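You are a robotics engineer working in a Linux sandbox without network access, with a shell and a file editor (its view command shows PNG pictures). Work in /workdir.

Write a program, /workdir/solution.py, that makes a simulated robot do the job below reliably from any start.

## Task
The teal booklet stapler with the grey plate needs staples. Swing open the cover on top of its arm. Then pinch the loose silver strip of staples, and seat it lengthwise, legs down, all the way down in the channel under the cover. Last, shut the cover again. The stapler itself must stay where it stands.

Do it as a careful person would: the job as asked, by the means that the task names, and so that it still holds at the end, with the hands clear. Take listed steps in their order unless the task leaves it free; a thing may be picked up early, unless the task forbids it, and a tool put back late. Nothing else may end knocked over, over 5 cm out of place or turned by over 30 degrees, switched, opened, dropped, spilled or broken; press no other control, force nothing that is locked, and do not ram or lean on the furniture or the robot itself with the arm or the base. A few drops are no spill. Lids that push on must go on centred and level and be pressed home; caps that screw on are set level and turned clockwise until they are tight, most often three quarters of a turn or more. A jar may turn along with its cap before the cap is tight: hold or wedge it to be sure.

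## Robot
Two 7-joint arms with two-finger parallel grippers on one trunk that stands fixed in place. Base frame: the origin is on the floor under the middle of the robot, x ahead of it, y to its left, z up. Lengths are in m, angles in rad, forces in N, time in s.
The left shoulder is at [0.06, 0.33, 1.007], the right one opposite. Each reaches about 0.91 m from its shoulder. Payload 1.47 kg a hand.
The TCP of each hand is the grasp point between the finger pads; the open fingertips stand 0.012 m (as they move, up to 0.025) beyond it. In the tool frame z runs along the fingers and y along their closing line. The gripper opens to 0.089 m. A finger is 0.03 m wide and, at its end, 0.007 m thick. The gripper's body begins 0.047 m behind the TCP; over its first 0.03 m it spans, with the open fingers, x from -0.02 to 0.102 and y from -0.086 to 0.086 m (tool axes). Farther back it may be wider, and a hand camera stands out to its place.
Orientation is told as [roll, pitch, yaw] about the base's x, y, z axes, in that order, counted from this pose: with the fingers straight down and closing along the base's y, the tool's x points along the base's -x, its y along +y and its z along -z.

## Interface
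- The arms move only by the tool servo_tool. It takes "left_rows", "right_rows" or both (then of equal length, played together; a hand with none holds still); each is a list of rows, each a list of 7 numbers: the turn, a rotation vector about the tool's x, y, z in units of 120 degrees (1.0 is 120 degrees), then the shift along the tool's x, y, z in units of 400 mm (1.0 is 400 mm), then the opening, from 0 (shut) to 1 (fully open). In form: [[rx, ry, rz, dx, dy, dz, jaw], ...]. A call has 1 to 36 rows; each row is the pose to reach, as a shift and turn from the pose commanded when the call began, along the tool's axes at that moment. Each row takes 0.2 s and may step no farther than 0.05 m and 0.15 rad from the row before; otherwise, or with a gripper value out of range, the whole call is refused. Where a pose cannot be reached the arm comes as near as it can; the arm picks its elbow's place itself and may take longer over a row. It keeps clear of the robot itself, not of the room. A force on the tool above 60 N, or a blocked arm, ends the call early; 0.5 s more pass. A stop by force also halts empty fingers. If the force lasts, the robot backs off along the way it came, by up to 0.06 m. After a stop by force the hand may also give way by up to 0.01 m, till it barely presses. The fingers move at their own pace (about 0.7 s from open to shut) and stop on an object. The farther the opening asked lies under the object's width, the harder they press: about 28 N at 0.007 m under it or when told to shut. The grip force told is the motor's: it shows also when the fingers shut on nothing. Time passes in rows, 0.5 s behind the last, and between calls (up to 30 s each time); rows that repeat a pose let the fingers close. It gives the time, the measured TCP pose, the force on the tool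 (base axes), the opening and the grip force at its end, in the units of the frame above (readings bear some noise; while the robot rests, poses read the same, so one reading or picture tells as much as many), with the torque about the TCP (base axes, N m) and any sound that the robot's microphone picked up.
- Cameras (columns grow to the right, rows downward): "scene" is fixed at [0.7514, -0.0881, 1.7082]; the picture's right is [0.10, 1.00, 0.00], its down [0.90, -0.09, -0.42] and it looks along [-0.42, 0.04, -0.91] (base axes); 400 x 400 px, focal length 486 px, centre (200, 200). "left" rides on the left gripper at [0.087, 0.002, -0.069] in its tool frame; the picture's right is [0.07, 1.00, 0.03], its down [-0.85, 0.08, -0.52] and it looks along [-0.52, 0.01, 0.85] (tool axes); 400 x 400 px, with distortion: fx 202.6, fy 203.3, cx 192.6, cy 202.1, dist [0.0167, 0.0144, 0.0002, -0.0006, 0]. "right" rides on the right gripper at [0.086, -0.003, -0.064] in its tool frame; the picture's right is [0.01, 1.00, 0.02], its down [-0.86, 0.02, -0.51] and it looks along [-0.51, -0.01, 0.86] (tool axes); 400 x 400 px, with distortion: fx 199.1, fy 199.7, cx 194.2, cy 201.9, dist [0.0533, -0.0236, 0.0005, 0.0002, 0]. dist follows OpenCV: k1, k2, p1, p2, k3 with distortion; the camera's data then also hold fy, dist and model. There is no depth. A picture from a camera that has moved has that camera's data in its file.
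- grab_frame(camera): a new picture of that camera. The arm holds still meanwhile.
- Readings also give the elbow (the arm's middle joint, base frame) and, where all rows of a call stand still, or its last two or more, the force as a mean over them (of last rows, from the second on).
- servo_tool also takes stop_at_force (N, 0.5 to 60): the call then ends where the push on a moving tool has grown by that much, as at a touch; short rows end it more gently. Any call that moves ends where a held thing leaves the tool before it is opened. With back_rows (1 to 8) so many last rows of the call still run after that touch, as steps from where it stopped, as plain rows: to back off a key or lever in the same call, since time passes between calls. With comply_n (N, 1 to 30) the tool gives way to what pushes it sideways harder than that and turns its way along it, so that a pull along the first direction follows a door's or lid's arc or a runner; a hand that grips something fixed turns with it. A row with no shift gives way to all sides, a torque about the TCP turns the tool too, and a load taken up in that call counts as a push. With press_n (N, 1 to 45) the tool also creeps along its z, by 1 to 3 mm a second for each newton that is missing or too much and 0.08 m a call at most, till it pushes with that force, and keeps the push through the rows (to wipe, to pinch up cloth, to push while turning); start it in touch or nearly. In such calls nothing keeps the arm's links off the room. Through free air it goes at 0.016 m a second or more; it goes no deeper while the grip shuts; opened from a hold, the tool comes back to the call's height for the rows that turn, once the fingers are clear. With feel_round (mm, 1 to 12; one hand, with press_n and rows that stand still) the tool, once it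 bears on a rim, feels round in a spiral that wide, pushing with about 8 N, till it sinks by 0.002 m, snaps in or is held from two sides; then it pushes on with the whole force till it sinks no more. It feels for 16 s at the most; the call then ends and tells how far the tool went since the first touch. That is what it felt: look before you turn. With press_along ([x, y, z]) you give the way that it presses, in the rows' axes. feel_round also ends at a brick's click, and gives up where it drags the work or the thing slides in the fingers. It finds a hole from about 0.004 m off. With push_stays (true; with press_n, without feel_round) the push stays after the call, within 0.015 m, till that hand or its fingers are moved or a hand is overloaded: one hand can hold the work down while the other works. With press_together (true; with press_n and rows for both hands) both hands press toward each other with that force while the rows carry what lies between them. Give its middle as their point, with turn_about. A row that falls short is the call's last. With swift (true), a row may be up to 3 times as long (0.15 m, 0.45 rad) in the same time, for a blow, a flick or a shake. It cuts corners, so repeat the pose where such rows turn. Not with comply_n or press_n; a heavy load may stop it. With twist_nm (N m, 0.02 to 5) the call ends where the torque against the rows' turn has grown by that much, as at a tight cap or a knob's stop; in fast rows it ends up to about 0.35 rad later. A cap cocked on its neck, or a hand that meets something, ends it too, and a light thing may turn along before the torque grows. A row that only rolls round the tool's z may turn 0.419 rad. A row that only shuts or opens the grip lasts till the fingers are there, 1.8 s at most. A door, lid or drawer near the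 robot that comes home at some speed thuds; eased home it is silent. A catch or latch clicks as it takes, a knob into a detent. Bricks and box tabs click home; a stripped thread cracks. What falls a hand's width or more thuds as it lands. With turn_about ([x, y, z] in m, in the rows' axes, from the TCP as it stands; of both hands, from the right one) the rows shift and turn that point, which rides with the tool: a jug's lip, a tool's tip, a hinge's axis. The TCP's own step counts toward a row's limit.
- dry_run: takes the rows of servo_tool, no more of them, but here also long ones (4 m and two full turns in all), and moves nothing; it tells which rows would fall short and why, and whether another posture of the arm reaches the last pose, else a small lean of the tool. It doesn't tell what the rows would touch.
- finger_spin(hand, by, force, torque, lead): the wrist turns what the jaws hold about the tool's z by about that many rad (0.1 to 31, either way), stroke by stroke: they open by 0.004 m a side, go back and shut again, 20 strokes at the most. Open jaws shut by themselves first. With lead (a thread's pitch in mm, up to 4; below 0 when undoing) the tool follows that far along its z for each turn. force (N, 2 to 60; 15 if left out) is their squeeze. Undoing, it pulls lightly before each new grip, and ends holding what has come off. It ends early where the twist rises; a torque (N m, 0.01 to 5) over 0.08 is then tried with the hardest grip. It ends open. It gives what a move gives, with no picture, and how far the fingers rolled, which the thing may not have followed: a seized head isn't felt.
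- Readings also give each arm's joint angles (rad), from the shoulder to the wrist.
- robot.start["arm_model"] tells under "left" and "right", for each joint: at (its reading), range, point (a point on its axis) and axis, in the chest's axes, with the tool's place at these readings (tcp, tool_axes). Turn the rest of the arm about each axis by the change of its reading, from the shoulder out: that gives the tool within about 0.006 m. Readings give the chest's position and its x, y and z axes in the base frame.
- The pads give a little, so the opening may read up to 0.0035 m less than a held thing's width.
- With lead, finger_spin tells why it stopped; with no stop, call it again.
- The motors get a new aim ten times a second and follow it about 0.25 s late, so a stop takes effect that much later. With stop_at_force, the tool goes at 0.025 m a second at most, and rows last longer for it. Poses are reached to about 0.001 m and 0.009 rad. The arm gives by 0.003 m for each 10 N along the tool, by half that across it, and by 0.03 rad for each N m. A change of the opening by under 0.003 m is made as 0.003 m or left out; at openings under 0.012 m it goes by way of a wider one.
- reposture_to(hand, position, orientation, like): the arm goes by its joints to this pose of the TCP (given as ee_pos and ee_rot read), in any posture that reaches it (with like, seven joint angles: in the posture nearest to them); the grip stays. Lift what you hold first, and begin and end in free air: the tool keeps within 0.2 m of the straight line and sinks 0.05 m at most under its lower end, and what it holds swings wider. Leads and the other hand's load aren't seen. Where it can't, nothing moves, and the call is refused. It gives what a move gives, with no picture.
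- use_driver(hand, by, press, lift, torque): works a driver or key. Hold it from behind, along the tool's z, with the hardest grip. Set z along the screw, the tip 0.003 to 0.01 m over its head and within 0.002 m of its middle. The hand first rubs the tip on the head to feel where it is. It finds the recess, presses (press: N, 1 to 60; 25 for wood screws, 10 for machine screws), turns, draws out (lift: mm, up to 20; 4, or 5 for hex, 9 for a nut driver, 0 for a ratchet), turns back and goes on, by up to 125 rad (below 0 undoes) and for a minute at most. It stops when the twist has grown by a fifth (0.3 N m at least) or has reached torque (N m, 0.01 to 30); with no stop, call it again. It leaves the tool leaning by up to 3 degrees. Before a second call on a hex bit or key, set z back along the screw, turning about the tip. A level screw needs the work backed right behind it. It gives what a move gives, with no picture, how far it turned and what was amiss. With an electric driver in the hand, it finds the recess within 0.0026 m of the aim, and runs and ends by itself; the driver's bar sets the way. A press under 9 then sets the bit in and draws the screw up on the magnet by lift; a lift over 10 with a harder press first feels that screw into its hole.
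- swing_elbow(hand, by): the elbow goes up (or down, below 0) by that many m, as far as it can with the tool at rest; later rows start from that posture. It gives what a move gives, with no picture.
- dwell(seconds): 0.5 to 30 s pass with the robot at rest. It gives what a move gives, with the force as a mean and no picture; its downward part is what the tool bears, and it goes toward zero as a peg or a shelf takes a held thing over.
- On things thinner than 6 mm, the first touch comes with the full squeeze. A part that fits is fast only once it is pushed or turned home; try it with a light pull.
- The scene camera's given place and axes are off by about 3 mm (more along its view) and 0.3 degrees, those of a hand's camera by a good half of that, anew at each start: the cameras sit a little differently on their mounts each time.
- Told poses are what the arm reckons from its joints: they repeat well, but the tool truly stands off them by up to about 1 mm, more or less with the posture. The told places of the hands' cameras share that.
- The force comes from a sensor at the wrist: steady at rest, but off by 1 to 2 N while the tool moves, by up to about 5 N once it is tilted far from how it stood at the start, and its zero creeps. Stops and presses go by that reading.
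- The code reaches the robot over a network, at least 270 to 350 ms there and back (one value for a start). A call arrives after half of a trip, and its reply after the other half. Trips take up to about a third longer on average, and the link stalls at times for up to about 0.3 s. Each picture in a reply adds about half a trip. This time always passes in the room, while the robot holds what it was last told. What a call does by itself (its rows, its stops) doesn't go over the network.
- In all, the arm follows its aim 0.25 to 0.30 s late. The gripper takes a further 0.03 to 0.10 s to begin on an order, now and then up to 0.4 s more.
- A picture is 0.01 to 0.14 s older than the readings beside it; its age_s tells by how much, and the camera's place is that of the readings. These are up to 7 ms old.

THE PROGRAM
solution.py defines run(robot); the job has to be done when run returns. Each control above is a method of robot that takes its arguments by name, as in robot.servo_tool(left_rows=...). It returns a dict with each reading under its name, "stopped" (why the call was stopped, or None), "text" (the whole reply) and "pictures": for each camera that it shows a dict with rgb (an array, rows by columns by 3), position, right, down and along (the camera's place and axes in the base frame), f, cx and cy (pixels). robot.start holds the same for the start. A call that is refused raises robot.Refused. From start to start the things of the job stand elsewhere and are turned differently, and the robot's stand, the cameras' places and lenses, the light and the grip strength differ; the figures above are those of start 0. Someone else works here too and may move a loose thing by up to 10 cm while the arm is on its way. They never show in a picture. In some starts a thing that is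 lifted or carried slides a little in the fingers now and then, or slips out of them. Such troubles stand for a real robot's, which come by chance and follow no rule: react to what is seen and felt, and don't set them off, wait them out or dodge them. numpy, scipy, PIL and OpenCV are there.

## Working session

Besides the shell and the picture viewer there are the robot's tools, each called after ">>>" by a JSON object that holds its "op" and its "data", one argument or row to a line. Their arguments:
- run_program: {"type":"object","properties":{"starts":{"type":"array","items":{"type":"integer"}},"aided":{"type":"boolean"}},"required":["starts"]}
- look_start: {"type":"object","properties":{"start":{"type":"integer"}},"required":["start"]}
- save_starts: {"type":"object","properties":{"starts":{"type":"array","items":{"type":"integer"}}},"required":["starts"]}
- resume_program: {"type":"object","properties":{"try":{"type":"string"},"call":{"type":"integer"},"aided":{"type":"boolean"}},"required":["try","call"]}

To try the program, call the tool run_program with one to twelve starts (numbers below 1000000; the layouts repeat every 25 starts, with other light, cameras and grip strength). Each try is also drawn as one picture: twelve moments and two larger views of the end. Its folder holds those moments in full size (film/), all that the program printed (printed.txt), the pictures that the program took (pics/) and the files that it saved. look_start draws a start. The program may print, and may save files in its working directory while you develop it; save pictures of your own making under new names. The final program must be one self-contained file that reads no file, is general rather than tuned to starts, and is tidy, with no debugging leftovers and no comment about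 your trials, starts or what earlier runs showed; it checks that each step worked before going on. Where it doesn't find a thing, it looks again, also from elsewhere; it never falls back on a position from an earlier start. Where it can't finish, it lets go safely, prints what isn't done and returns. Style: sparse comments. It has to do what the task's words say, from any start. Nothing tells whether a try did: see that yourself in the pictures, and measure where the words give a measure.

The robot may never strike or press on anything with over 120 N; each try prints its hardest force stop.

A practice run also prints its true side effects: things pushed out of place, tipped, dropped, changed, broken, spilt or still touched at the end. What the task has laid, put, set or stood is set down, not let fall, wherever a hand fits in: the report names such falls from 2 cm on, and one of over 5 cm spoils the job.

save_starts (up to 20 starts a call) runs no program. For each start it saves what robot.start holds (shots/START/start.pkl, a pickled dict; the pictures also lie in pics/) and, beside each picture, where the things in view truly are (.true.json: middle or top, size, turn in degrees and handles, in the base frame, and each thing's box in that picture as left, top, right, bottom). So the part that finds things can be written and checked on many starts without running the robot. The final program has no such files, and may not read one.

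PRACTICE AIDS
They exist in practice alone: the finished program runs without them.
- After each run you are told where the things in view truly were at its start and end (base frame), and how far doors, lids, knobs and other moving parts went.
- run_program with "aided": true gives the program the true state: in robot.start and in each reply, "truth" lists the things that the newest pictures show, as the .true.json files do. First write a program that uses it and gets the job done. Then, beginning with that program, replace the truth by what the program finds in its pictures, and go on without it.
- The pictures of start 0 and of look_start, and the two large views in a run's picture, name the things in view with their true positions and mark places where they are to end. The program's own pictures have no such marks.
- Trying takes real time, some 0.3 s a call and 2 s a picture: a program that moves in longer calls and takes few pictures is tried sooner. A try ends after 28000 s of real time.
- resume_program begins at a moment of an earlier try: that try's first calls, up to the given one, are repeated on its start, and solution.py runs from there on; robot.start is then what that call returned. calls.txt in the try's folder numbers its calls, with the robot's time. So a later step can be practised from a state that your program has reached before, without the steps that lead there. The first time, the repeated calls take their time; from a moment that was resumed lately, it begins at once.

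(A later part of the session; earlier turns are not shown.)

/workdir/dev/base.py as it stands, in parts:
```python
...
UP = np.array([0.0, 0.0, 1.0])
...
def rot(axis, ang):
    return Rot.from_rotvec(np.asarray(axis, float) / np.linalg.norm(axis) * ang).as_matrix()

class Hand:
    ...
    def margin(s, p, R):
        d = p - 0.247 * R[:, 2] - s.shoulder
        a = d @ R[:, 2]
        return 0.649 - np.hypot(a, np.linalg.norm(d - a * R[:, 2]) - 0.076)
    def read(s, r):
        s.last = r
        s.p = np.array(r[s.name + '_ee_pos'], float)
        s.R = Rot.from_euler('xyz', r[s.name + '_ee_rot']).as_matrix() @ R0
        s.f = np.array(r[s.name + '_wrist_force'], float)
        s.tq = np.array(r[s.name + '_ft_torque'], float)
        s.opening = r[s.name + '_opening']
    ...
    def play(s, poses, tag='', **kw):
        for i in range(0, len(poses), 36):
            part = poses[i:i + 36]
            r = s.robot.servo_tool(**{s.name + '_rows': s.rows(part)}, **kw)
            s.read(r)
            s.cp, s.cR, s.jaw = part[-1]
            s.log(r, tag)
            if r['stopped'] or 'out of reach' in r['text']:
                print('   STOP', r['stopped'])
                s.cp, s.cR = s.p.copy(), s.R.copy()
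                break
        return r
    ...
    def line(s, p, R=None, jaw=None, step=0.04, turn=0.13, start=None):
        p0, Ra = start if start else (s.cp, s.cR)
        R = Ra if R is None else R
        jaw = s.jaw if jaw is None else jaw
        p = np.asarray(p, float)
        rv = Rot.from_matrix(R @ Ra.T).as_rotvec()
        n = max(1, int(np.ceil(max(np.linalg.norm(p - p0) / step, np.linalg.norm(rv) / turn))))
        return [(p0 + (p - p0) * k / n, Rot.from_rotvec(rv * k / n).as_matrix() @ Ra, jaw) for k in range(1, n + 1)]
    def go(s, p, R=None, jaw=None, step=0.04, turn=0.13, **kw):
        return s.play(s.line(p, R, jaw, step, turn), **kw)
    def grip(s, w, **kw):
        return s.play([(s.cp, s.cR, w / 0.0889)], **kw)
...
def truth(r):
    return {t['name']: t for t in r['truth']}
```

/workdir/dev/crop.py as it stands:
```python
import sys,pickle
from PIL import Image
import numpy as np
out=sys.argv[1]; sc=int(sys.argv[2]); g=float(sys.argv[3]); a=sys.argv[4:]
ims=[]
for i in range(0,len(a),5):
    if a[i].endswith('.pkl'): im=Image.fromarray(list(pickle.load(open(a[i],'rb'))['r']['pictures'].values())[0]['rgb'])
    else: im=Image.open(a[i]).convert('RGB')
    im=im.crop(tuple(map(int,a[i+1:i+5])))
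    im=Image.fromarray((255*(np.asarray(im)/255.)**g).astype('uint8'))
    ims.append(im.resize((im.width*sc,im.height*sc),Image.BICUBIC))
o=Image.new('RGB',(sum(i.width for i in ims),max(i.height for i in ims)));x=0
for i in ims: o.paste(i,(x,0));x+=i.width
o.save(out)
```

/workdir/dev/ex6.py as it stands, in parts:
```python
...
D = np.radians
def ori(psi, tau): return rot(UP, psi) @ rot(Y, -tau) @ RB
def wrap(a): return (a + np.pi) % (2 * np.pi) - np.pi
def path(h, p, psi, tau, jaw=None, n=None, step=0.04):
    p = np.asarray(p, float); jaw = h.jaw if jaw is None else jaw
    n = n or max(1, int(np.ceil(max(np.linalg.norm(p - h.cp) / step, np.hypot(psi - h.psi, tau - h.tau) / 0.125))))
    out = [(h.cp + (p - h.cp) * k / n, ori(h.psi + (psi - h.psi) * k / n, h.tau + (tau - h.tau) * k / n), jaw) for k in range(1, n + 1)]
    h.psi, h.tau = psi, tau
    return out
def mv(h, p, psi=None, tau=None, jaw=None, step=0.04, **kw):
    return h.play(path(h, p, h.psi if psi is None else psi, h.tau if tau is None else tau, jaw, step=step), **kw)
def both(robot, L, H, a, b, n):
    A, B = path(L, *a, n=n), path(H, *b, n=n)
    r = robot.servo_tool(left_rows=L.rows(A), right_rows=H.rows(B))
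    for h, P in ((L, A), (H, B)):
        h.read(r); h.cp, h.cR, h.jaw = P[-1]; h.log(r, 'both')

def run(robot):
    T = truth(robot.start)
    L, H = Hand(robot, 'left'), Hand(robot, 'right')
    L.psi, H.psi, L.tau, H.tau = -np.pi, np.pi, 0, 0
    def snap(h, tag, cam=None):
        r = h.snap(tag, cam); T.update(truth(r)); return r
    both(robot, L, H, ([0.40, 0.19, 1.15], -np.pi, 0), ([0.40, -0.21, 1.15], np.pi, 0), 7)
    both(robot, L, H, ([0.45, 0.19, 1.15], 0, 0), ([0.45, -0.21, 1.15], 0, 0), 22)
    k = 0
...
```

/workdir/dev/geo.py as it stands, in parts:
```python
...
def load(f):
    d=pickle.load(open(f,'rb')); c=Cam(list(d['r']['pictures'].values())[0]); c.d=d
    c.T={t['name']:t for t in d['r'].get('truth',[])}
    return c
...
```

View /workdir/dev/m.png

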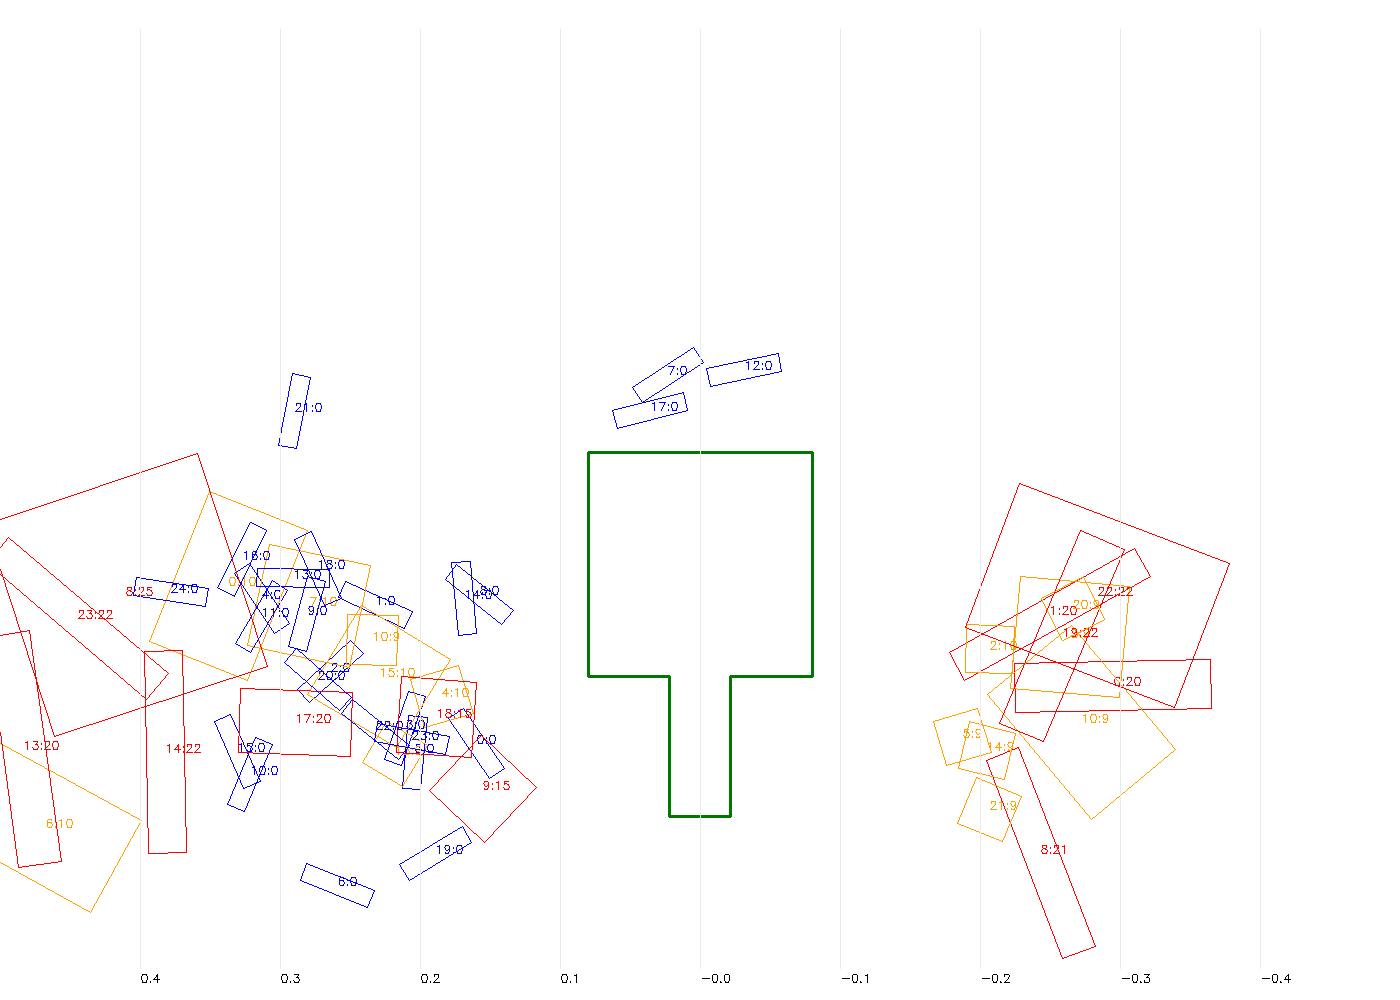

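```bash
cd /workdir && python - <<'E'
s=open('dev/ex6.py').read()
head=s[:s.index('def run(robot)')]
open('dev/ex11.py','w').write(head+'''
import sys
def run(robot):
    out = sys.stdout; sys.stdout = open('log.txt', 'w')
    try: main(robot, out)
    finally: sys.stdout.close(); sys.stdout = out
def main(robot, out):
    T = truth(robot.start)
    L, H = Hand(robot, 'left'), Hand(robot, 'right')
    L.psi, H.psi, L.tau, H.tau = -np.pi, np.pi, 0, 0
    def snap(h, tag, cam=None):
        r = h.snap(tag, cam); T.update(truth(r)); return r
    both(robot, L, H, ([0.40, 0.19, 1.15], -np.pi, 0), ([0.40, -0.21, 1.15], np.pi, 0), 7)
    both(robot, L, H, ([0.52, 0.19, 1.15], 0, D(20)), ([0.52, -0.21, 1.15], 0, D(20)), 24)
    snap(L, 'a'); snap(H, 'b')
    c = T['stapler cover']
    piv = np.array(c['pivot']); h = np.array(c['handles'][0])
    yaw = np.arctan2(*(h - piv)[1::-1]); S = rot(UP, yaw); a0 = D(c['now']); inc = D(11)
    Q = S @ rot(Y, -inc)
    park = {L: [0.36, 0.42, 1.16], H: [0.36, -0.42, 1.16]}
    mv(L, park[L], 0, 0)
    def at(a, back=0.0):
        tau = D(10) + max(0, a - D(35))
        R = ori(yaw, tau)
        return piv + S @ rot(Y, -a - inc) @ [0.135, 0, 0] - (back + 0.018) * R[:, 2], R, tau
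    def swing(a, b, dn=0.06, **kw):
        n = max(4, int(abs(b - a) / dn) + 1)
        r = H.play([(*at(x)[:2], H.jaw) for x in np.linspace(a, b, n + 1)[1:]] + [(*at(b)[:2], H.jaw)] * 2, tag='sw%.1f' % np.degrees(b), **kw)
        H.tau = at(b)[2]
    mv(H, piv + S @ [0.12, 0, 0.28], yaw, D(20))
    mv(H, at(a0, 0.03)[0], yaw, at(a0)[2], jaw=0.55)
    mv(H, at(a0)[0], step=0.015); H.grip(0.029, tag='grip')
    swing(a0, D(96))
    H.grip(0.05); mv(H, at(D(96), 0.04)[0])
    mv(H, H.cp + 0.12 * UP); mv(H, park[H], 0, 0)
    P = L
    def clear(p):
        return min([np.linalg.norm(np.subtract(t['centre'], p)[:2]) - 0.5 * max(t['size'][:2]) for n, t in T.items() if 'stapl' not in n and 'foot_top_z' in t and t['size'][2] > 0.05] + [0.12])
    for it, hh in enumerate((0.27, 0.08, 0.012)):
        st = T['strip of staples']; sc = np.array(st['centre']); table = st['foot_top_z'][0]
        az = np.arctan2(*(sc - P.shoulder)[1::-1])
        opts = [az + wrap(D(st['yaw'] + k) - az) for k in (0, 180)]
        psi = max(opts, key=lambda q: clear(sc + rot(UP, q) @ [0.09, 0, 0]) - 0.015 * abs(q - az) - (abs(q - az) > 2.6)) if it == 0 else min(opts, key=lambda q: abs(q - P.psi))
        tip = np.array([*sc[:2], table + hh + 0.0257])
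        while P.margin(tip, ori(psi, 0)) < 0.008: tip -= rot(UP, az) @ [0.005, 0, 0]
        mv(P, tip, psi, 0, jaw=1.0 if it < 2 else 0.36); snap(P, 'p%d' % it)
    mv(P, P.cp - 0.03 * UP, step=0.0015, stop_at_force=2, tag='touch')
    mv(P, P.cp + 0.0025 * UP)
    P.grip(0.008, tag='grip')
    mv(P, P.cp + 0.025 * UP, step=0.01); snap(P, 'ph')
    R = ori(yaw, inc)
    over = lambda hh: np.array(T['stapler cover']['pivot']) + Q @ [0.108, 0, -0.007] - (hh + 0.0257) * R[:, 2]
    blocked = min(clear(P.cp + (over(0) - P.cp) * s) for s in np.linspace(0, 1, 20)) < 0.115
    z = table + (0.22 if blocked else 0.125)
    mv(P, [*P.cp[:2], z], tag='up')
    mv(P, [*over(0.05)[:2], z], yaw, inc + D(5), tag='carry')
    if P.opening < 0.0115: print('lost', file=out); return
    mv(P, over(0.03), yaw, inc); snap(P, 'h1')
    mv(P, over(0.008))
    mv(P, over(-0.005), step=0.001, stop_at_force=2, tag='rim'); snap(P, 'h3')
    def pos(r):
        t = truth(r).get('strip of staples'); return np.round(Q.T @ np.subtract(t['centre'], T['stapler cover']['pivot']) * 1000).astype(int) if t else [None]
    dry = lambda: pos(robot.dry_run(left_rows=[[0, 0, 0, 0, 0, 0, 0.5]]))
    print(dry(), pos(P.grip(0.017)), [str(dry()[0]) for k in range(5)], pos(robot.dwell(seconds=20)), file=out)
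    mv(P, over(0.02), step=0.01); mv(P, over(0.05), jaw=1.0); snap(P, 'r2')
''')
E
cat dev/base.py dev/ex11.py > solution.py
```

```text
(no output)
```

>>> {"op": "run_program", "data": {
  "starts": [0,25,1,26,2,8,14,19],
  "aided": true
}}

```text
start 0: the program ran to its end; ended at 60 s after 27 calls; force stops 0; side effects: none; picture: runs/020_start0/film.png
truly, at the start (base frame, m): stapler cover middle [0.576, -0.078, 0.885], turned to 16.0 degrees (shut 0.0, open 100.0); strip of staples middle [0.545, 0.081, 0.804], turned 35.0 degrees; stapler magazine top [0.594, -0.078, 0.848], turned 91.0 degrees; book middle [0.593, -0.373, 0.901], turned -178.0 degrees; stapler arm middle [0.594, -0.078, 0.848], turned to -0.0 degrees (shut 0.0, open 11.0); milk jug middle [0.655, 0.26, 0.851], turned 159.0 degrees
truly, at the end (base frame, m): stapler cover middle [0.481, -0.079, 0.924], turned to 95.3 degrees (shut 0.0, open 100.0); strip of staples middle [0.555, -0.031, 0.807], turned 39.0 degrees; stapler arm middle [0.591, -0.078, 0.848], turned to -0.0 degrees (shut 0.0, open 11.0); booklet stapler middle [0.622, -0.077, 0.832], turned 91.0 degrees; milk jug middle [0.655, 0.26, 0.851], turned 159.0 degrees; book middle [0.593, -0.373, 0.901], turned -178.0 degrees; treat pouch middle [0.84, 0.232, 0.806]
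truly, parts that move: stapler cover turns from 0 (shut) to 100 (open) degrees: 16 at the start, 15.7 to 95.7 on the way, 95.3 at the end; stapler arm turns from 0 (shut) to 11 (open) degrees: -0 at the start, -0 to -0 on the way, -0 at the end; embosser lever turns from 0 (shut) to 20 (open) degrees: -0 at the start, -0 to -0 on the way, -0 at the end
lost

start 25: the program ran to its end; ended at 93 s after 43 calls; force stops 0; side effects: none; picture: runs/020_start25/film.png
truly, at the start (base frame, m): stapler cover middle [0.576, -0.078, 0.885], turned to 16.0 degrees (shut 0.0, open 100.0); strip of staples middle [0.545, 0.081, 0.804], turned 35.0 degrees; stapler magazine top [0.594, -0.078, 0.848], turned 91.0 degrees; book middle [0.593, -0.373, 0.901], turned -178.0 degrees
truly, at the end (base frame, m): stapler cover middle [0.481, -0.08, 0.924], turned to 95.5 degrees (shut 0.0, open 100.0); strip of staples middle [0.536, -0.08, 0.84], turned -180.0 degrees; stapler magazine top [0.591, -0.078, 0.848], turned 91.0 degrees; stapler arm middle [0.591, -0.078, 0.848], turned to -0.0 degrees (shut 0.0, open 11.0); booklet stapler middle [0.622, -0.077, 0.832], turned 91.0 degrees; book middle [0.593, -0.373, 0.901], turned -178.0 degrees; milk jug middle [0.655, 0.26, 0.851], turned 159.0 degrees; pencil middle [0.891, 0.073, 0.804], turned -1.0 degrees
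truly, parts that move: stapler cover turns from 0 (shut) to 100 (open) degrees: 16 at the start, 15.9 to 95.5 on the way, 95.5 at the end; stapler arm turns from 0 (shut) to 11 (open) degrees: -0 at the start, -0 to -0 on the way, -0 at the end; embosser lever turns from 0 (shut) to 20 (open) degrees: -0 at the start, -0 to -0 on the way, -0 at the end
[108   0  -7] [ 94  -1 -14] ['88', '82', '75', '68', '61'] [ 29  -1 -15]

start 1: the program ran to its end; ended at 91 s after 43 calls; force stops 0; side effects: none; picture: runs/020_start1/film.png
truly, at the start (base frame, m): stapler cover middle [0.515, -0.012, 0.879], turned to 15.4 degrees (shut 0.0, open 100.0); strip of staples middle [0.581, 0.221, 0.798], turned -114.0 degrees; stapler magazine top [0.532, -0.012, 0.843], turned 91.0 degrees; book middle [0.581, -0.261, 0.897], turned 30.0 degrees; stapler arm middle [0.532, -0.012, 0.842], turned to -0.0 degrees (shut 0.0, open 11.0)
truly, at the end (base frame, m): stapler cover middle [0.419, -0.012, 0.918], turned to 96.7 degrees (shut 0.0, open 100.0); strip of staples middle [0.551, -0.011, 0.85], turned -1.0 degrees; stapler magazine top [0.531, -0.011, 0.843], turned 91.0 degrees; stapler arm middle [0.531, -0.011, 0.842], turned to -0.0 degrees (shut 0.0, open 11.0); booklet stapler middle [0.562, -0.011, 0.826], turned 91.0 degrees; book middle [0.581, -0.261, 0.897], turned 30.0 degrees; pencil middle [0.822, 0.046, 0.799], turned 3.0 degrees; pencil middle [0.809, 0.101, 0.799], turned 6.0 degrees; tag punch middle [0.837, -0.169, 0.82], turned -35.0 degrees; treat pouch middle [0.79, 0.258, 0.8]; pencil middle [0.875, 0.158, 0.799], turned -15.0 degrees
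truly, parts that move: stapler cover turns from 0 (shut) to 100 (open) degrees: 15.4 at the start, 15.1 to 96.7 on the way, 96.7 at the end; stapler arm turns from 0 (shut) to 11 (open) degrees: -0 at the start, -0 to -0 on the way, -0 at the end; embosser lever turns from 0 (shut) to 20 (open) degrees: -0 at the start, -0 to -0 on the way, -0 at the end; tag punch lever turns from 0 (shut) to 22 (open) degrees: -0 at the start, -0 to -0 on the way, -0 at the end; postal scale tare button slides from 0 (shut) to 2 (open) mm: -0 at the start, -0 to -0 on the way, -0 at the end
[109  -2  -5] [106  -1 -14] ['106', '106', '106', '106', '106'] [106  -1 -14]

start 26: the program ran to its end; ended at 92 s after 43 calls; force stops 0; side effects: none; picture: runs/020_start26/film.png
truly, at the start (base frame, m): stapler cover middle [0.515, -0.012, 0.879], turned to 15.4 degrees (shut 0.0, open 100.0); strip of staples middle [0.581, 0.221, 0.798], turned -114.0 degrees; stapler magazine top [0.532, -0.012, 0.843], turned 91.0 degrees; stapler arm middle [0.532, -0.012, 0.842], turned to -0.0 degrees (shut 0.0, open 11.0); book middle [0.581, -0.261, 0.897], turned 30.0 degrees; booklet stapler middle [0.563, -0.012, 0.826], turned 91.0 degrees
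truly, at the end (base frame, m): stapler cover middle [0.419, -0.014, 0.918], turned to 95.8 degrees (shut 0.0, open 100.0); strip of staples middle [0.544, -0.012, 0.849], turned 4.0 degrees; stapler magazine top [0.529, -0.012, 0.843], turned 91.0 degrees; stapler arm middle [0.529, -0.012, 0.842], turned to -0.0 degrees (shut 0.0, open 11.0); booklet stapler middle [0.56, -0.011, 0.826], turned 91.0 degrees; book middle [0.581, -0.261, 0.897], turned 30.0 degrees; pencil middle [0.822, 0.046, 0.799], turned 3.0 degrees; pencil middle [0.809, 0.101, 0.799], turned 6.0 degrees; tag punch lever middle [0.858, -0.138, 0.856], turned to -0.0 degrees (shut 0.0, open 22.0); tag punch middle [0.837, -0.169, 0.82], turned -35.0 degrees; treat pouch middle [0.79, 0.258, 0.8]; pencil middle [0.875, 0.158, 0.799], turned -15.0 degrees; bottle of craft paint middle [0.616, 0.378, 0.843], turned -78.0 degrees
truly, parts that move: stapler cover turns from 0 (shut) to 100 (open) degrees: 15.4 at the start, 15.3 to 95.8 on the way, 95.8 at the end; stapler arm turns from 0 (shut) to 11 (open) degrees: -0 at the start, -0 to -0 on the way, -0 at the end; embosser lever turns from 0 (shut) to 20 (open) degrees: -0 at the start, -0 to -0 on the way, -0 at the end; tag punch lever turns from 0 (shut) to 22 (open) degrees: -0 at the start, -0 to -0 on the way, -0 at the end; postal scale tare button slides from 0 (shut) to 2 (open) mm: -0 at the start, -0 to -0 on the way, -0 at the end
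[107  -1  -6] [100   0 -13] ['100', '100', '100', '100', '100'] [100   0 -13]

start 2: the program ran to its end; ended at 90 s after 43 calls; force stops 0; side effects: none; picture: runs/020_start2/film.png
truly, at the start (base frame, m): stapler cover middle [0.574, -0.035, 0.883], turned to 17.4 degrees (shut 0.0, open 100.0); strip of staples middle [0.562, 0.23, 0.8], turned -40.0 degrees; stapler magazine top [0.592, -0.032, 0.844], turned 98.0 degrees; stapler arm middle [0.592, -0.032, 0.843], turned to -0.0 degrees (shut 0.0, open 11.0); bottle of craft paint middle [0.64, -0.235, 0.847], turned -174.0 degrees
truly, at the end (base frame, m): stapler cover middle [0.48, -0.047, 0.919], turned to 96.2 degrees (shut 0.0, open 100.0); strip of staples middle [0.535, -0.04, 0.836], turned 7.0 degrees; stapler magazine top [0.59, -0.033, 0.844], turned 98.0 degrees; stapler arm middle [0.59, -0.033, 0.843], turned to -0.0 degrees (shut 0.0, open 11.0); booklet stapler middle [0.621, -0.029, 0.828], turned 98.0 degrees; bottle of craft paint middle [0.64, -0.235, 0.847], turned -174.0 degrees; tag punch lever middle [0.836, -0.13, 0.857], turned to -0.0 degrees (shut 0.0, open 22.0); tag punch middle [0.803, -0.149, 0.822], turned -59.0 degrees; pencil middle [0.83, 0.102, 0.8], turned -9.0 degrees; pencil middle [0.857, 0.146, 0.8], turned 6.0 degrees; pencil middle [0.815, 0.197, 0.8], turned -8.0 degrees; seal embosser middle [0.852, -0.353, 0.822], turned -83.0 degrees; gift tag middle [0.98, -0.218, 0.797], turned -133.0 degrees
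truly, parts that move: stapler cover turns from 0 (shut) to 100 (open) degrees: 17.4 at the start, 17.4 to 96.3 on the way, 96.2 at the end; stapler arm turns from 0 (shut) to 11 (open) degrees: -0 at the start, -0 to -0 on the way, -0 at the end; tag punch lever turns from 0 (shut) to 22 (open) degrees: -0 at the start, -0 to -0 on the way, -0 at the end; postal scale tare button slides from 0 (shut) to 2 (open) mm: -0 at the start, -0 to -0 on the way, -0 at the end
[108   0  -6] [ 66   0 -14] ['57', '51', '44', '29', '29'] [ 29   0 -14]

start 8: the program ran to its end; ended at 61 s after 27 calls; force stops 0; side effects: none; picture: runs/020_start8/film.png
truly, at the start (base frame, m): stapler cover middle [0.572, -0.095, 0.878], turned to 11.0 degrees (shut 0.0, open 100.0); strip of staples middle [0.603, 0.076, 0.803], turned 66.0 degrees; stapler magazine top [0.586, -0.091, 0.847], turned 105.0 degrees; book middle [0.528, -0.359, 0.909], turned 126.0 degrees; stapler arm middle [0.586, -0.091, 0.847], turned to -0.0 degrees (shut 0.0, open 11.0); pot of basil middle [0.538, 0.32, 0.925], turned -57.0 degrees
truly, at the end (base frame, m): strip of staples middle [0.662, 0.054, 0.803], turned 62.0 degrees; stapler arm middle [0.584, -0.092, 0.847], turned to -0.0 degrees (shut 0.0, open 11.0); booklet stapler middle [0.614, -0.084, 0.831], turned 105.0 degrees; book middle [0.528, -0.359, 0.909], turned 126.0 degrees; pencil middle [0.843, -0.004, 0.803], turned -16.0 degrees; treat pouch middle [0.764, 0.18, 0.805]; tag punch middle [0.821, -0.303, 0.825], turned -124.0 degrees; pencil middle [0.866, 0.085, 0.803], turned 1.0 degrees; seal embosser middle [0.709, -0.454, 0.825], turned -50.0 degrees; pot of basil middle [0.538, 0.32, 0.925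], turned -57.0 degrees; treat pouch middle [0.909, 0.176, 0.805]; small parcel middle [0.764, 0.301, 0.837], turned -5.0 degrees
truly, parts that move: stapler cover turns from 0 (shut) to 100 (open) degrees: 11 at the start, 11 to 95.8 on the way, 95.8 at the end; stapler arm turns from 0 (shut) to 11 (open) degrees: -0 at the start, -0 to -0 on the way, -0 at the end; embosser lever turns from 0 (shut) to 20 (open) degrees: -0 at the start, -0 to -0 on the way, -0 at the end; postal scale tare button slides from 0 (shut) to 2 (open) mm: -0 at the start, -0 to -0 on the way, -0 at the end; tag punch lever turns from 0 (shut) to 22 (open) degrees: -0 at the start, -0 to -0 on the way, -0 at the end
lost

start 14: the program ran to its end; ended at 85 s after 43 calls; force stops 0; side effects: none; picture: runs/020_start14/film.png
truly, at the start (base frame, m): stapler cover middle [0.601, 0.011, 0.873], turned to 7.0 degrees (shut 0.0, open 100.0); strip of staples middle [0.663, 0.183, 0.802], turned 8.0 degrees; stapler magazine top [0.613, 0.012, 0.847], turned 93.0 degrees; book middle [0.543, 0.391, 0.914], turned -86.0 degrees; bottle of craft paint middle [0.572, -0.195, 0.846], turned 79.0 degrees
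truly, at the end (base frame, m): stapler cover middle [0.5, 0.006, 0.921], turned to 97.9 degrees (shut 0.0, open 100.0); strip of staples middle [0.628, 0.013, 0.853], turned 5.0 degrees; stapler magazine top [0.613, 0.011, 0.847], turned 93.0 degrees; stapler arm middle [0.613, 0.011, 0.846], turned to -0.0 degrees (shut 0.0, open 11.0); booklet stapler middle [0.644, 0.013, 0.83], turned 93.0 degrees; bottle of craft paint middle [0.572, -0.195, 0.846], turned 79.0 degrees; tag punch middle [0.785, -0.173, 0.824], turned -119.0 degrees; tag punch lever middle [0.818, -0.192, 0.86], turned to -0.0 degrees (shut 0.0, open 22.0); bottle of craft paint middle [0.928, 0.023, 0.846], turned -109.0 degrees; pencil middle [0.889, 0.151, 0.803], turned 4.0 degrees; pencil middle [0.887, 0.175, 0.803], turned 4.0 degrees; pencil middle [0.869, 0.212, 0.803], turned -5.0 degrees; treat pouch middle [0.773, 0.301, 0.804]; book middle [0.543, 0.391, 0.914], turned -86.0 degrees
truly, parts that move: stapler cover turns from 0 (shut) to 100 (open) degrees: 7 at the start, 6.9 to 97.9 on the way, 97.9 at the end; stapler arm turns from 0 (shut) to 11 (open) degrees: -0 at the start, -0 to -0 on the way, -0 at the end; tag punch lever turns from 0 (shut) to 22 (open) degrees: -0 at the start, -0 to -0 on the way, -0 at the end; embosser lever turns from 0 (shut) to 20 (open) degrees: -0 at the start, -0 to -0 on the way, -0 at the end
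[108   0  -6] [101   1 -14] ['101', '101', '101', '101', '101'] [101   1 -14]

start 19: the program ran to its end; ended at 56 s after 27 calls; force stops 0; side effects: none; picture: runs/020_start19/film.png
truly, at the start (base frame, m): stapler cover middle [0.586, -0.134, 0.882], turned to 14.5 degrees (shut 0.0, open 100.0); strip of staples middle [0.535, 0.078, 0.802], turned 105.0 degrees; stapler magazine top [0.602, -0.138, 0.846], turned 74.0 degrees; book middle [0.559, -0.395, 0.912], turned -129.0 degrees
truly, at the end (base frame, m): stapler cover middle [0.495, -0.107, 0.921], turned to 96.5 degrees (shut 0.0, open 100.0); strip of staples middle [0.543, 0.003, 0.802], turned 104.0 degrees; stapler arm middle [0.602, -0.139, 0.846], turned to -0.0 degrees (shut 0.0, open 11.0); booklet stapler middle [0.632, -0.148, 0.83], turned 73.0 degrees; book middle [0.559, -0.395, 0.912], turned -129.0 degrees; pencil middle [0.911, -0.098, 0.802], turned -37.0 degrees; tag punch middle [0.844, -0.333, 0.824], turned -114.0 degrees; pencil middle [0.919, -0.026, 0.802], turned -6.0 degrees; treat pouch middle [0.832, 0.118, 0.804]
truly, parts that move: stapler cover turns from 0 (shut) to 100 (open) degrees: 14.5 at the start, 14.4 to 96.5 on the way, 96.5 at the end; stapler arm turns from 0 (shut) to 11 (open) degrees: -0 at the start, -0 to -0 on the way, -0 at the end; tag punch lever turns from 0 (shut) to 22 (open) degrees: -0 at the start, -0 to -0 on the way, -0 at the end; embosser lever turns from 0 (shut) to 20 (open) degrees: -0 at the start, -0 to -0 on the way, -0 at the end; postal scale tare button slides from 0 (shut) to 2 (open) mm: -0 at the start, -0 to -0 on the way, -0 at the end
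lost
```

```bash
cd /workdir && for s in 0 8 19 25 14; do echo == $s; grep -A8 -E '^touch' runs/020_start$s/log.txt | grep -v -E 'STOP|stopped in' | cut -c1-200; python - <<E
import sys; sys.path.insert(0,'dev')
from geo import *
for t in ['p0','p1','p2','ph']:
    s=load('runs/020_start$s/'+t+'.pkl').T.get('strip of staples'); print(t, s and (s['centre'],s['yaw'],s['tilt']),end=' ')
print()
E
done
```

```text
== 0
touch l t 49.9 p [0.5449 0.081  0.825 ] e [-0.1  0.  16.3] re [0.002 0.001 0.002] f [-0.3  0.   0.5] tq [ 0.02 -0.01  0.  ] op 0.032 0.0 m 0.175
 l t 51.0 p [0.5449 0.081  0.8272] e [ 0.   0.  -0.3] re [0.    0.003 0.002] f [-0.1 -0.1  0. ] tq [0.01 0.   0.  ] op 0.032 0.0 m 0.174
grip l t 52.4 p [0.545  0.081  0.8271] e [ 0.1  0.  -0.4] re [0.002 0.004 0.002] f [-0.2  0.2  0.2] tq [-0.04 -0.02 -0.01] op 0.0129 15.8 m 0.174
 l t 54.0 p [0.5446 0.0811 0.8528] e [-0.3  0.1  0.3] re [0.    0.003 0.002] f [ 0.1  0.1 -0.1] tq [-0.02  0.02  0.  ] op 0.0129 15.8 m 0.170
up l t 55.9 p [0.5443 0.0814 0.9253] e [-0.6  0.4 -0.7] re [0.003 0.005 0.001] f [-0.1  0.1 -0.5] tq [-0.01 -0.01  0.  ] op 0.0129 15.9 m 0.151
carry l t 59.7 p [ 0.581  -0.0303  0.9258] e [-15.9  47.4  -0.2] re [ 0.029  0.077 -0.751] f [0.2 0.4 0.1] tq [-0.03  0.04 -0.02] op 0.0082 0.0 m 0.118
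p0 ([0.545, 0.081, 0.804], 35.0, 0) p1 ([0.545, 0.081, 0.804], 35.0, 0) p2 ([0.545, 0.081, 0.804], 35.0, 0) ph ([0.545, 0.081, 0.829], 35.0, 0) 
== 8
touch l t 49.2 p [0.6038 0.0763 0.8247] e [ 0.8  0.3 17. ] re [0.    0.    0.002] f [0.  0.1 0.5] tq [-0.01 -0.01  0.01] op 0.0324 0.1 m 0.121
 l t 51.1 p [0.6035 0.0763 0.8267] e [-0.3  0.  -0.5] re [-0.002  0.001  0.002] f [-0.1  0.1 -0.2] tq [-0.02 -0.03  0.  ] op 0.0324 0.0 m 0.121
grip l t 52.7 p [0.6037 0.0763 0.8257] e [-0.1  0.  -1.5] re [-0.002  0.001  0.   ] f [ 0.   0.3 -0.1] tq [-0.04 -0.01  0.01] op 0.0087 0.0 m 0.121
 l t 54.2 p [0.6033 0.0761 0.8516] e [-0.5 -0.2 -0.6] re [-0.003 -0.001  0.002] f [ 0.   0.2 -0.3] tq [-0.02  0.   -0.01] op 0.0087 0.0 m 0.118
up l t 56.2 p [0.6029 0.0764 0.9243] e [-0.9  0.1 -0.7] re [-0.003 -0.001  0.002] f [-0.2  0.3  0. ] tq [-0.04 -0.03 -0.01] op 0.0087 0.0 m 0.101
carry l t 61.0 p [ 0.5891 -0.0914  0.9237] e [-0.7 -0.3 -1.3] re [0.002 0.001 0.001] f [ 0.   0.4 -0.1] tq [-0.06  0.   -0.02] op 0.0087 0.1 m 0.068
p0 ([0.603, 0.076, 0.803], 66.0, 0) p1 ([0.603, 0.076, 0.803], 66.0, 0) p2 ([0.662, 0.054, 0.803], 62.0, 0) ph ([0.662, 0.054, 0.803], 62.0, 0) 
== 19
touch l t 45.9 p [0.5356 0.078  0.8234] e [ 0.6  0.  16.7] re [-0.004  0.003  0.001] f [-0.1 -0.2  0.1] tq [ 0.04 -0.01  0.  ] op 0.0324 0.2 m 0.182
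 l t 47.8 p [0.5345 0.0781 0.8258] e [-1.1  0.1 -0.1] re [ 0.008 -0.003  0.001] f [ 0.  -0.2  0.2] tq [ 0.02 -0.02 -0.01] op 0.0324 0.0 m 0.183
grip l t 49.1 p [0.5344 0.0782 0.8258] e [-1.2  0.2 -0.1] re [ 0.008 -0.003  0.001] f [-0.1 -0.2  0.3] tq [ 0.03 -0.02 -0.01] op 0.0089 0.1 m 0.183
 l t 50.6 p [0.5346 0.078  0.8508] e [-1.   0.  -0.1] re [ 0.006 -0.004  0.001] f [-0.3 -0.4  0.1] tq [ 0.07 -0.06 -0.02] op 0.0089 0.1 m 0.179
up l t 52.6 p [0.5345 0.0772 0.925 ] e [-1.1 -0.8  1. ] re [ 0.006 -0.004  0.001] f [-0.3 -0.5  0.1] tq [ 0.08 -0.04  0.  ] op 0.0089 0.2 m 0.159
carry l t 55.4 p [ 0.6075 -0.1406  0.9241] e [-0.7 -0.6  0.1] re [ 0.002 -0.003 -0.001] f [-0.1  0.   0.4] tq [ 0.01 -0.02 -0.01] op 0.0089 0.0 m 0.047
p0 ([0.535, 0.078, 0.802], 105.0, 0) p1 ([0.535, 0.078, 0.802], 105.0, 0) p2 ([0.543, 0.003, 0.802], 104.0, 0) ph ([0.543, 0.003, 0.802], 104.0, 0) 
== 25
touch l t 45.4 p [0.545  0.0808 0.8259] e [ 0.  -0.2 17.2] re [-0.005  0.002 -0.002] f [-0.1 -0.1  0.5] tq [ 0.03 -0.02  0.  ] op 0.0319 0.0 m 0.175
 l t 46.5 p [0.5449 0.0806 0.8278] e [-0.1 -0.2 -0.6] re [ 0.002 -0.005 -0.002] f [ 0.1 -0.3  0.1] tq [0.04 0.01 0.  ] op 0.0319 0.1 m 0.176
grip l t 48.6 p [0.5451 0.0803 0.8281] e [ 0.1 -0.5 -0.3] re [0.007 0.002 0.007] f [ 0.  -0.1  0.1] tq [0.02 0.   0.  ] op 0.0127 14.9 m 0.173
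 l t 50.1 p [0.5448 0.0806 0.8529] e [-0.2 -0.2 -0.5] re [0.007 0.002 0.007] f [ 0.  -0.3 -0.2] tq [0.05 0.   0.  ] op 0.0127 15.2 m 0.169
up l t 52.0 p [0.5444 0.0801 0.9246] e [-0.6 -0.7 -1.4] re [0.009 0.004 0.007] f [ 0.  -0.2 -0.4] tq [0.04 0.   0.  ] op 0.0127 15.1 m 0.150
carry l t 57.1 p [ 0.5985 -0.078   0.9253] e [ 0.6 -0.3 -0.7] re [ 0.004 -0.007  0.002] f [ 0.  -0.2 -0.2] tq [ 0.04 -0.03  0.01] op 0.0127 14.8 m 0.083
 l t 58.4 p [ 0.6017 -0.0777  0.9166] e [-0.  -0.1 -0.8] re [ 0.004 -0.002 -0.   ] f [ 0.1 -0.2 -0.3] tq [0.03 0.01 0.  ] op 0.0127 15.1 m 0.065
p0 ([0.545, 0.081, 0.804], 35.0, 0) p1 ([0.545, 0.081, 0.804], 35.0, 0) p2 ([0.545, 0.081, 0.804], 35.0, 0) ph ([0.545, 0.081, 0.829], 36.0, 1) 
== 14
touch l t 43.4 p [0.6632 0.1833 0.8243] e [ 0.2  0.3 17.6] re [ 0.002  0.002 -0.   ] f [-0.1 -0.1  0.5] tq [0.03 0.   0.  ] op 0.032 0.1 m 0.100
 l t 44.5 p [0.6629 0.1834 0.8262] e [-0.3  0.1 -0.6] re [-0.003 -0.002  0.002] f [ 0.  -0.2 -0.1] tq [0.02 0.   0.  ] op 0.032 0.1 m 0.101
grip l t 46.0 p [0.6629 0.1832 0.8263] e [-0.3 -0.1 -0.5] re [-0.002 -0.004 -0.   ] f [ 0.  -0.2  0.2] tq [0.02 0.   0.  ] op 0.0129 15.7 m 0.102
 l t 47.4 p [0.6625 0.1834 0.8518] e [-0.7  0.1  0. ] re [-0.002 -0.004 -0.   ] f [-0.1 -0.1 -0.1] tq [ 0.01 -0.01  0.  ] op 0.0129 16.0 m 0.098
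up l t 49.2 p [0.6622 0.1837 0.9237] e [-1.   0.4 -0.3] re [-0.003 -0.002 -0.   ] f [-0.1 -0.2 -0.1] tq [ 0.03 -0.02  0.  ] op 0.0129 16.0 m 0.082
carry l t 51.0 p [0.6189 0.0127 0.9245] e [0.1 1.3 0.5] re [-0.002  0.     0.002] f [-0.3 -0.2  0.1] tq [ 0.05 -0.08  0.02] op 0.0129 16.0 m 0.119
 l t 52.2 p [0.6215 0.0115 0.9153] e [-1.1 -0.1 -0.1] re [-0.004 -0.     0.   ] f [-0.4 -0.8  0. ] tq [ 0.1  -0.06  0.02] op 0.0129 15.6 m 0.101
p0 ([0.663, 0.183, 0.802], 8.0, 0) p1 ([0.663, 0.183, 0.802], 8.0, 0) p2 ([0.663, 0.183, 0.802], 8.0, 0) ph ([0.663, 0.183, 0.828], 8.0, 0) 
```

```bash
cd /workdir && sed -n 26,33p runs/020_start25/calls.txt | cut -c1-100; cat > dev/ex12.py <<'E'

RB = np.diag([1.0, -1.0, -1.0]); D = np.radians
def ori(psi, tau): return rot(UP, psi) @ rot(Y, -tau) @ RB
def run(robot):
    L = Hand(robot, 'left'); L.jaw = 0.008 / 0.0889
    L.log = lambda r, tag='': print(tag, np.round(Q.T @ L.f, 2), end=' ') if tag else None
    T = truth(L.snap('c'))
    c = T['stapler cover']; piv = np.array(c['pivot']); yaw = D(T['stapler magazine']['yaw'] - 90)
    S = rot(UP, yaw); inc = D(11); Q = S @ rot(Y, -inc); R = ori(yaw, inc)
    def pos(r):
        t = truth(r)['strip of staples']; return int(np.round(Q.T @ (t['centre'] - piv) * 1000)[0])
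    def watch(r, n=6):
        print(pos(r), [pos(robot.dry_run(left_rows=[[0, 0, 0, 0, 0, 0, 0.5]])) for k in range(n)])
    tip = lambda x, z: piv + Q @ [x, 0, z] - 0.0255 * R[:, 2]
    L.go(tip(0.11, 0.01), R)
    R = rot(Q[:, 2], D(-80)) @ R
    L.go(tip(0.11, 0.002), R); L.play([(L.cp, R, L.jaw)] * 4, tag='zero')
    L.go(tip(0.11, -0.02), step=0.001, stop_at_force=2)
    p = L.cp - 0.0025 * Q[:, 2]
    L.go(p)
    for dx in (0.004, -0.004, 0.004, -0.004):
        L.play(L.line(p + dx * Q[:, 0], step=0.001) + [(p + dx * Q[:, 0], R, L.jaw)] * 4, tag='rub')
    L.go(p + 0.0025 * Q[:, 2]); print()
    watch(L.grip(0.07))
E
cat dev/base.py dev/ex12.py | sed "s/print('   STOP', r\['stopped'\])/pass/" > solution.py
```

```text
26 52.0 s servo_tool
27 57.1 s servo_tool
28 58.4 s servo_tool
29 58.7 s grab_frame
30 60.2 s servo_tool
31 63.2 s servo_tool
32 63.6 s grab_frame
33 64.1 s dry_run
```

>>> {"op": "resume_program", "data": {
  "try": "020_start25",
  "call": 29,
  "aided": true
}}

```text
start 25: the program ran to its end; ended at 89 s after 18 calls; force stops 0; side effects: none; picture: runs/021_start25/film.png
truly, at the start (base frame, m): stapler cover middle [0.576, -0.078, 0.885], turned to 16.0 degrees (shut 0.0, open 100.0); strip of staples middle [0.545, 0.081, 0.804], turned 35.0 degrees; stapler magazine top [0.594, -0.078, 0.848], turned 91.0 degrees; book middle [0.593, -0.373, 0.901], turned -178.0 degrees
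truly, at the end (base frame, m): stapler cover middle [0.481, -0.08, 0.924], turned to 95.4 degrees (shut 0.0, open 100.0); strip of staples middle [0.614, -0.077, 0.866], turned 101.0 degrees; stapler arm middle [0.591, -0.078, 0.848], turned to -0.0 degrees (shut 0.0, open 11.0); booklet stapler middle [0.622, -0.077, 0.832], turned 91.0 degrees; pencil middle [0.891, 0.073, 0.804], turned -1.0 degrees; milk jug middle [0.655, 0.26, 0.851], turned 159.0 degrees
truly, parts that move: stapler cover turns from 0 (shut) to 100 (open) degrees: 16 at the start, 15.9 to 95.4 on the way, 95.4 at the end; stapler arm turns from 0 (shut) to 11 (open) degrees: -0 at the start, -0 to -0 on the way, -0 at the end; embosser lever turns from 0 (shut) to 20 (open) degrees: -0 at the start, -0 to -0 on the way, -0 at the end; tag punch lever turns from 0 (shut) to 22 (open) degrees: -0 at the start, -0 to -0 on the way, -0 at the end
zero [-0.32 -0.19 -0.04] rub [-2.1  -0.05  3.87] rub [1.06 0.09 2.85] rub [-1.81 -0.06  3.81] rub [0.93 0.19 3.18] 
110 [110, 110, 110, 110, 110, 110]
```

>>> {"op": "resume_program", "data": {
  "try": "020_start1",
  "call": 29,
  "aided": true
}}

```text
start 1: the program ran to its end; ended at 87 s after 18 calls; force stops 0; side effects: none; picture: runs/022_start1/film.png
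truly, at the start (base frame, m): stapler cover middle [0.515, -0.012, 0.879], turned to 15.4 degrees (shut 0.0, open 100.0); strip of staples middle [0.581, 0.221, 0.798], turned -114.0 degrees; stapler magazine top [0.532, -0.012, 0.843], turned 91.0 degrees; book middle [0.581, -0.261, 0.897], turned 30.0 degrees; stapler arm middle [0.532, -0.012, 0.842], turned to -0.0 degrees (shut 0.0, open 11.0)
truly, at the end (base frame, m): stapler cover middle [0.419, -0.012, 0.918], turned to 96.7 degrees (shut 0.0, open 100.0); strip of staples middle [0.553, -0.01, 0.86], turned -79.0 degrees; stapler arm middle [0.531, -0.011, 0.842], turned to -0.0 degrees (shut 0.0, open 11.0); booklet stapler middle [0.562, -0.011, 0.826], turned 91.0 degrees; book middle [0.581, -0.261, 0.897], turned 30.0 degrees; pencil middle [0.822, 0.046, 0.799], turned 3.0 degrees; pencil middle [0.809, 0.101, 0.799], turned 6.0 degrees; tag punch middle [0.837, -0.169, 0.82], turned -35.0 degrees; treat pouch middle [0.79, 0.258, 0.8]; pencil middle [0.875, 0.158, 0.799], turned -15.0 degrees
truly, parts that move: stapler cover turns from 0 (shut) to 100 (open) degrees: 15.4 at the start, 15.1 to 96.7 on the way, 96.7 at the end; stapler arm turns from 0 (shut) to 11 (open) degrees: -0 at the start, -0 to -0 on the way, -0 at the end; tag punch lever turns from 0 (shut) to 22 (open) degrees: -0 at the start, -0 to -0 on the way, -0 at the end
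zero [-0.06 -0.1   0.22] rub [-2.01  0.15  4.87] rub [ 1.35 -0.11  3.3 ] rub [-1.95  0.15  4.66] rub [1.49 0.19 3.48] 
110 [110, 110, 110, 110, 110, 110]
```

```bash
cd /workdir && cat > dev/ex13.py <<'E'

import os
RB = np.diag([1.0, -1.0, -1.0]); D = np.radians
def ori(psi, tau): return rot(UP, psi) @ rot(Y, -tau) @ RB
def run(robot):
    rng = np.random.default_rng(int.from_bytes(os.urandom(4), 'big'))
    L = Hand(robot, 'left'); L.jaw = 0.008 / 0.0889
    L.log = lambda r, tag='': print(tag, r['time'], np.round(Q.T @ (L.p + 0.0255 * L.R[:, 2] - piv) * 1000, 1), np.round(Q.T @ L.f, 1), L.opening, end=' ') if tag else None
    T = truth(L.snap('c'))
    c = T['stapler cover']; piv = np.array(c['pivot']); yaw = D(T['stapler magazine']['yaw'] - 90)
    S = rot(UP, yaw); inc = D(11); Q = S @ rot(Y, -inc); R = ori(yaw + rng.normal() * 0.005, inc + rng.normal() * 0.005)
    def pos(r):
        t = truth(r)['strip of staples']; return int(np.round(Q.T @ (t['centre'] - piv) * 1000)[0])
    def watch(r, n=5):
        print(pos(r), [pos(robot.dry_run(left_rows=[[0, 0, 0, 0, 0, 0, 0.5]])) for k in range(n)])
    tip = lambda x, z: piv + Q @ [x, 0, z] - 0.0255 * R[:, 2]
    L.go(tip(0.112, -0.002), R)
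    L.go(tip(0.112, -0.02), step=0.001, stop_at_force=2, tag='rim')
    z = (Q.T @ (L.p + 0.0255 * L.R[:, 2] - piv))[2]
    op = 0.017 / 0.0889
    r = L.play([(tip(0.10, z + 0.001), R, op), (tip(0.087, z), R, 0), (tip(0.087, z - 0.0062), R, 0), (tip(0.087, z - 0.0062), R, 0)], tag='rel')
    print(pos(r))
    watch(L.go(tip(0.087, z - 0.001), step=0.001, tag='lift'))
E
cat dev/base.py dev/ex13.py | sed "s/print('   STOP', r\['stopped'\])/pass/" > solution.py
```

```text
(no output)
```

>>> {"op": "resume_program", "data": {
  "try": "008_start3",
  "call": 151,
  "aided": true
}}

```text
start 3: the program ran to its end; ended at 209 s after 10 calls; force stops 0; side effects: the hand isn't clear of staples a1; picture: runs/023_start3/film.png
truly, at the start (base frame, m): stapler cover middle [0.502, 0.011, 0.869], turned to -0.0 degrees (shut 0.0, open 100.0); strip of staples middle [0.465, 0.22, 0.808], turned 164.0 degrees; stapler magazine top [0.511, 0.012, 0.852], turned 93.0 degrees; stapler arm middle [0.511, 0.012, 0.851], turned to -0.0 degrees (shut 0.0, open 11.0); tumbler middle [0.555, -0.251, 0.851], turned 178.0 degrees
truly, at the end (base frame, m): stapler cover middle [0.397, 0.007, 0.926], turned to 98.7 degrees (shut 0.0, open 100.0); strip of staples middle [0.456, 0.01, 0.844], turned -176.0 degrees; stapler magazine top [0.511, 0.013, 0.852], turned 93.0 degrees; stapler arm middle [0.511, 0.013, 0.851], turned to -0.0 degrees (shut 0.0, open 11.0); booklet stapler middle [0.542, 0.015, 0.836], turned 93.0 degrees; tumbler middle [0.555, -0.251, 0.851], turned 178.0 degrees; tag punch middle [0.763, -0.137, 0.83], turned -75.0 degrees; pencil middle [0.806, 0.156, 0.808], turned -15.0 degrees; pencil middle [0.833, 0.119,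 0.808], turned -15.0 degrees; pencil middle [0.786, 0.223, 0.808], turned -3.0 degrees; treat pouch middle [0.716, 0.348, 0.809]
truly, parts that move: stapler cover turns from 0 (shut) to 100 (open) degrees: -0 at the start, -0 to 98.7 on the way, 98.7 at the end; stapler arm turns from 0 (shut) to 11 (open) degrees: -0 at the start, -0 to -0 on the way, -0 at the end
rim 203.2 [112.2   1.1  -7.3] [0.1 0.5 0.7] 0.0127 rel 204.8 [ 86.5  -0.4 -13.9] [ 0.3 -0.   0.3] 0.0 29
lift 206.8 [87.2 -0.2 -8.5] [0.1 0.1 0.2] 0.0 29 [29, 29, 29, 29, 29]
```

>>> {"op": "resume_program", "data": {
  "try": "008_start3",
  "call": 151,
  "aided": true
}}

```text
start 3: the program ran to its end; ended at 208 s after 10 calls; force stops 0; side effects: the hand isn't clear of staples a1; picture: runs/024_start3/film.png
truly, at the start (base frame, m): stapler cover middle [0.502, 0.011, 0.869], turned to -0.0 degrees (shut 0.0, open 100.0); strip of staples middle [0.465, 0.22, 0.808], turned 164.0 degrees; stapler magazine top [0.511, 0.012, 0.852], turned 93.0 degrees; stapler arm middle [0.511, 0.012, 0.851], turned to -0.0 degrees (shut 0.0, open 11.0); tumbler middle [0.555, -0.251, 0.851], turned 178.0 degrees
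truly, at the end (base frame, m): stapler cover middle [0.397, 0.007, 0.926], turned to 98.8 degrees (shut 0.0, open 100.0); strip of staples middle [0.456, 0.012, 0.844], turned -178.0 degrees; stapler magazine top [0.511, 0.013, 0.852], turned 93.0 degrees; stapler arm middle [0.511, 0.013, 0.851], turned to -0.0 degrees (shut 0.0, open 11.0); booklet stapler middle [0.542, 0.015, 0.836], turned 93.0 degrees; tumbler middle [0.555, -0.251, 0.851], turned 178.0 degrees; tag punch middle [0.763, -0.137, 0.83], turned -75.0 degrees; pencil middle [0.806, 0.156, 0.808], turned -15.0 degrees; pencil middle [0.833, 0.119, 0.808], turned -15.0 degrees; pencil middle [0.786, 0.223, 0.808], turned -3.0 degrees; treat pouch middle [0.716, 0.348, 0.809]
truly, parts that move: stapler cover turns from 0 (shut) to 100 (open) degrees: -0 at the start, -0 to 98.8 on the way, 98.8 at the end; stapler arm turns from 0 (shut) to 11 (open) degrees: -0 at the start, -0 to -0 on the way, -0 at the end
rim 203.0 [112.2   0.9  -7.2] [0.1 0.  0.5] 0.0127 rel 204.7 [ 87.4  -0.6 -12. ] [ 0.2 -0.4  2.7] 0.0 50
lift 206.7 [86.8 -0.3 -8.5] [ 0.2 -0.   0.1] 0.0 29 [29, 29, 29, 29, 29]
```

>>> {"op": "resume_program", "data": {
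  "try": "020_start25",
  "call": 29,
  "aided": true
}}

```text
start 25: the program crashed; ended at 60 s after 1 calls; force stops 0; side effects: staples a1 is still touched; picture: runs/025_start25/film.png
truly, at the start (base frame, m): stapler cover middle [0.576, -0.078, 0.885], turned to 16.0 degrees (shut 0.0, open 100.0); strip of staples middle [0.545, 0.081, 0.804], turned 35.0 degrees; stapler magazine top [0.594, -0.078, 0.848], turned 91.0 degrees; book middle [0.593, -0.373, 0.901], turned -178.0 degrees
truly, at the end (base frame, m): stapler cover middle [0.481, -0.08, 0.924], turned to 95.3 degrees (shut 0.0, open 100.0); strip of staples middle [0.606, -0.077, 0.893], turned -179.0 degrees; stapler arm middle [0.591, -0.078, 0.848], turned to -0.0 degrees (shut 0.0, open 11.0); booklet stapler middle [0.622, -0.077, 0.832], turned 91.0 degrees; pencil middle [0.891, 0.073, 0.804], turned -1.0 degrees; milk jug middle [0.655, 0.26, 0.851], turned 159.0 degrees
truly, parts that move: stapler cover turns from 0 (shut) to 100 (open) degrees: 16 at the start, 16 to 95.3 on the way, 95.3 at the end; stapler arm turns from 0 (shut) to 11 (open) degrees: -0 at the start, -0 to -0 on the way, -0 at the end
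Traceback (most recent call last):
  File "solution.py", line 83, in run
    c = T['stapler cover']; piv = np.array(c['pivot']); yaw = D(T['stapler magazine']['yaw'] - 90)
                                                                ~^^^^^^^^^^^^^^^^^^^^
KeyError: 'stapler magazine'
```

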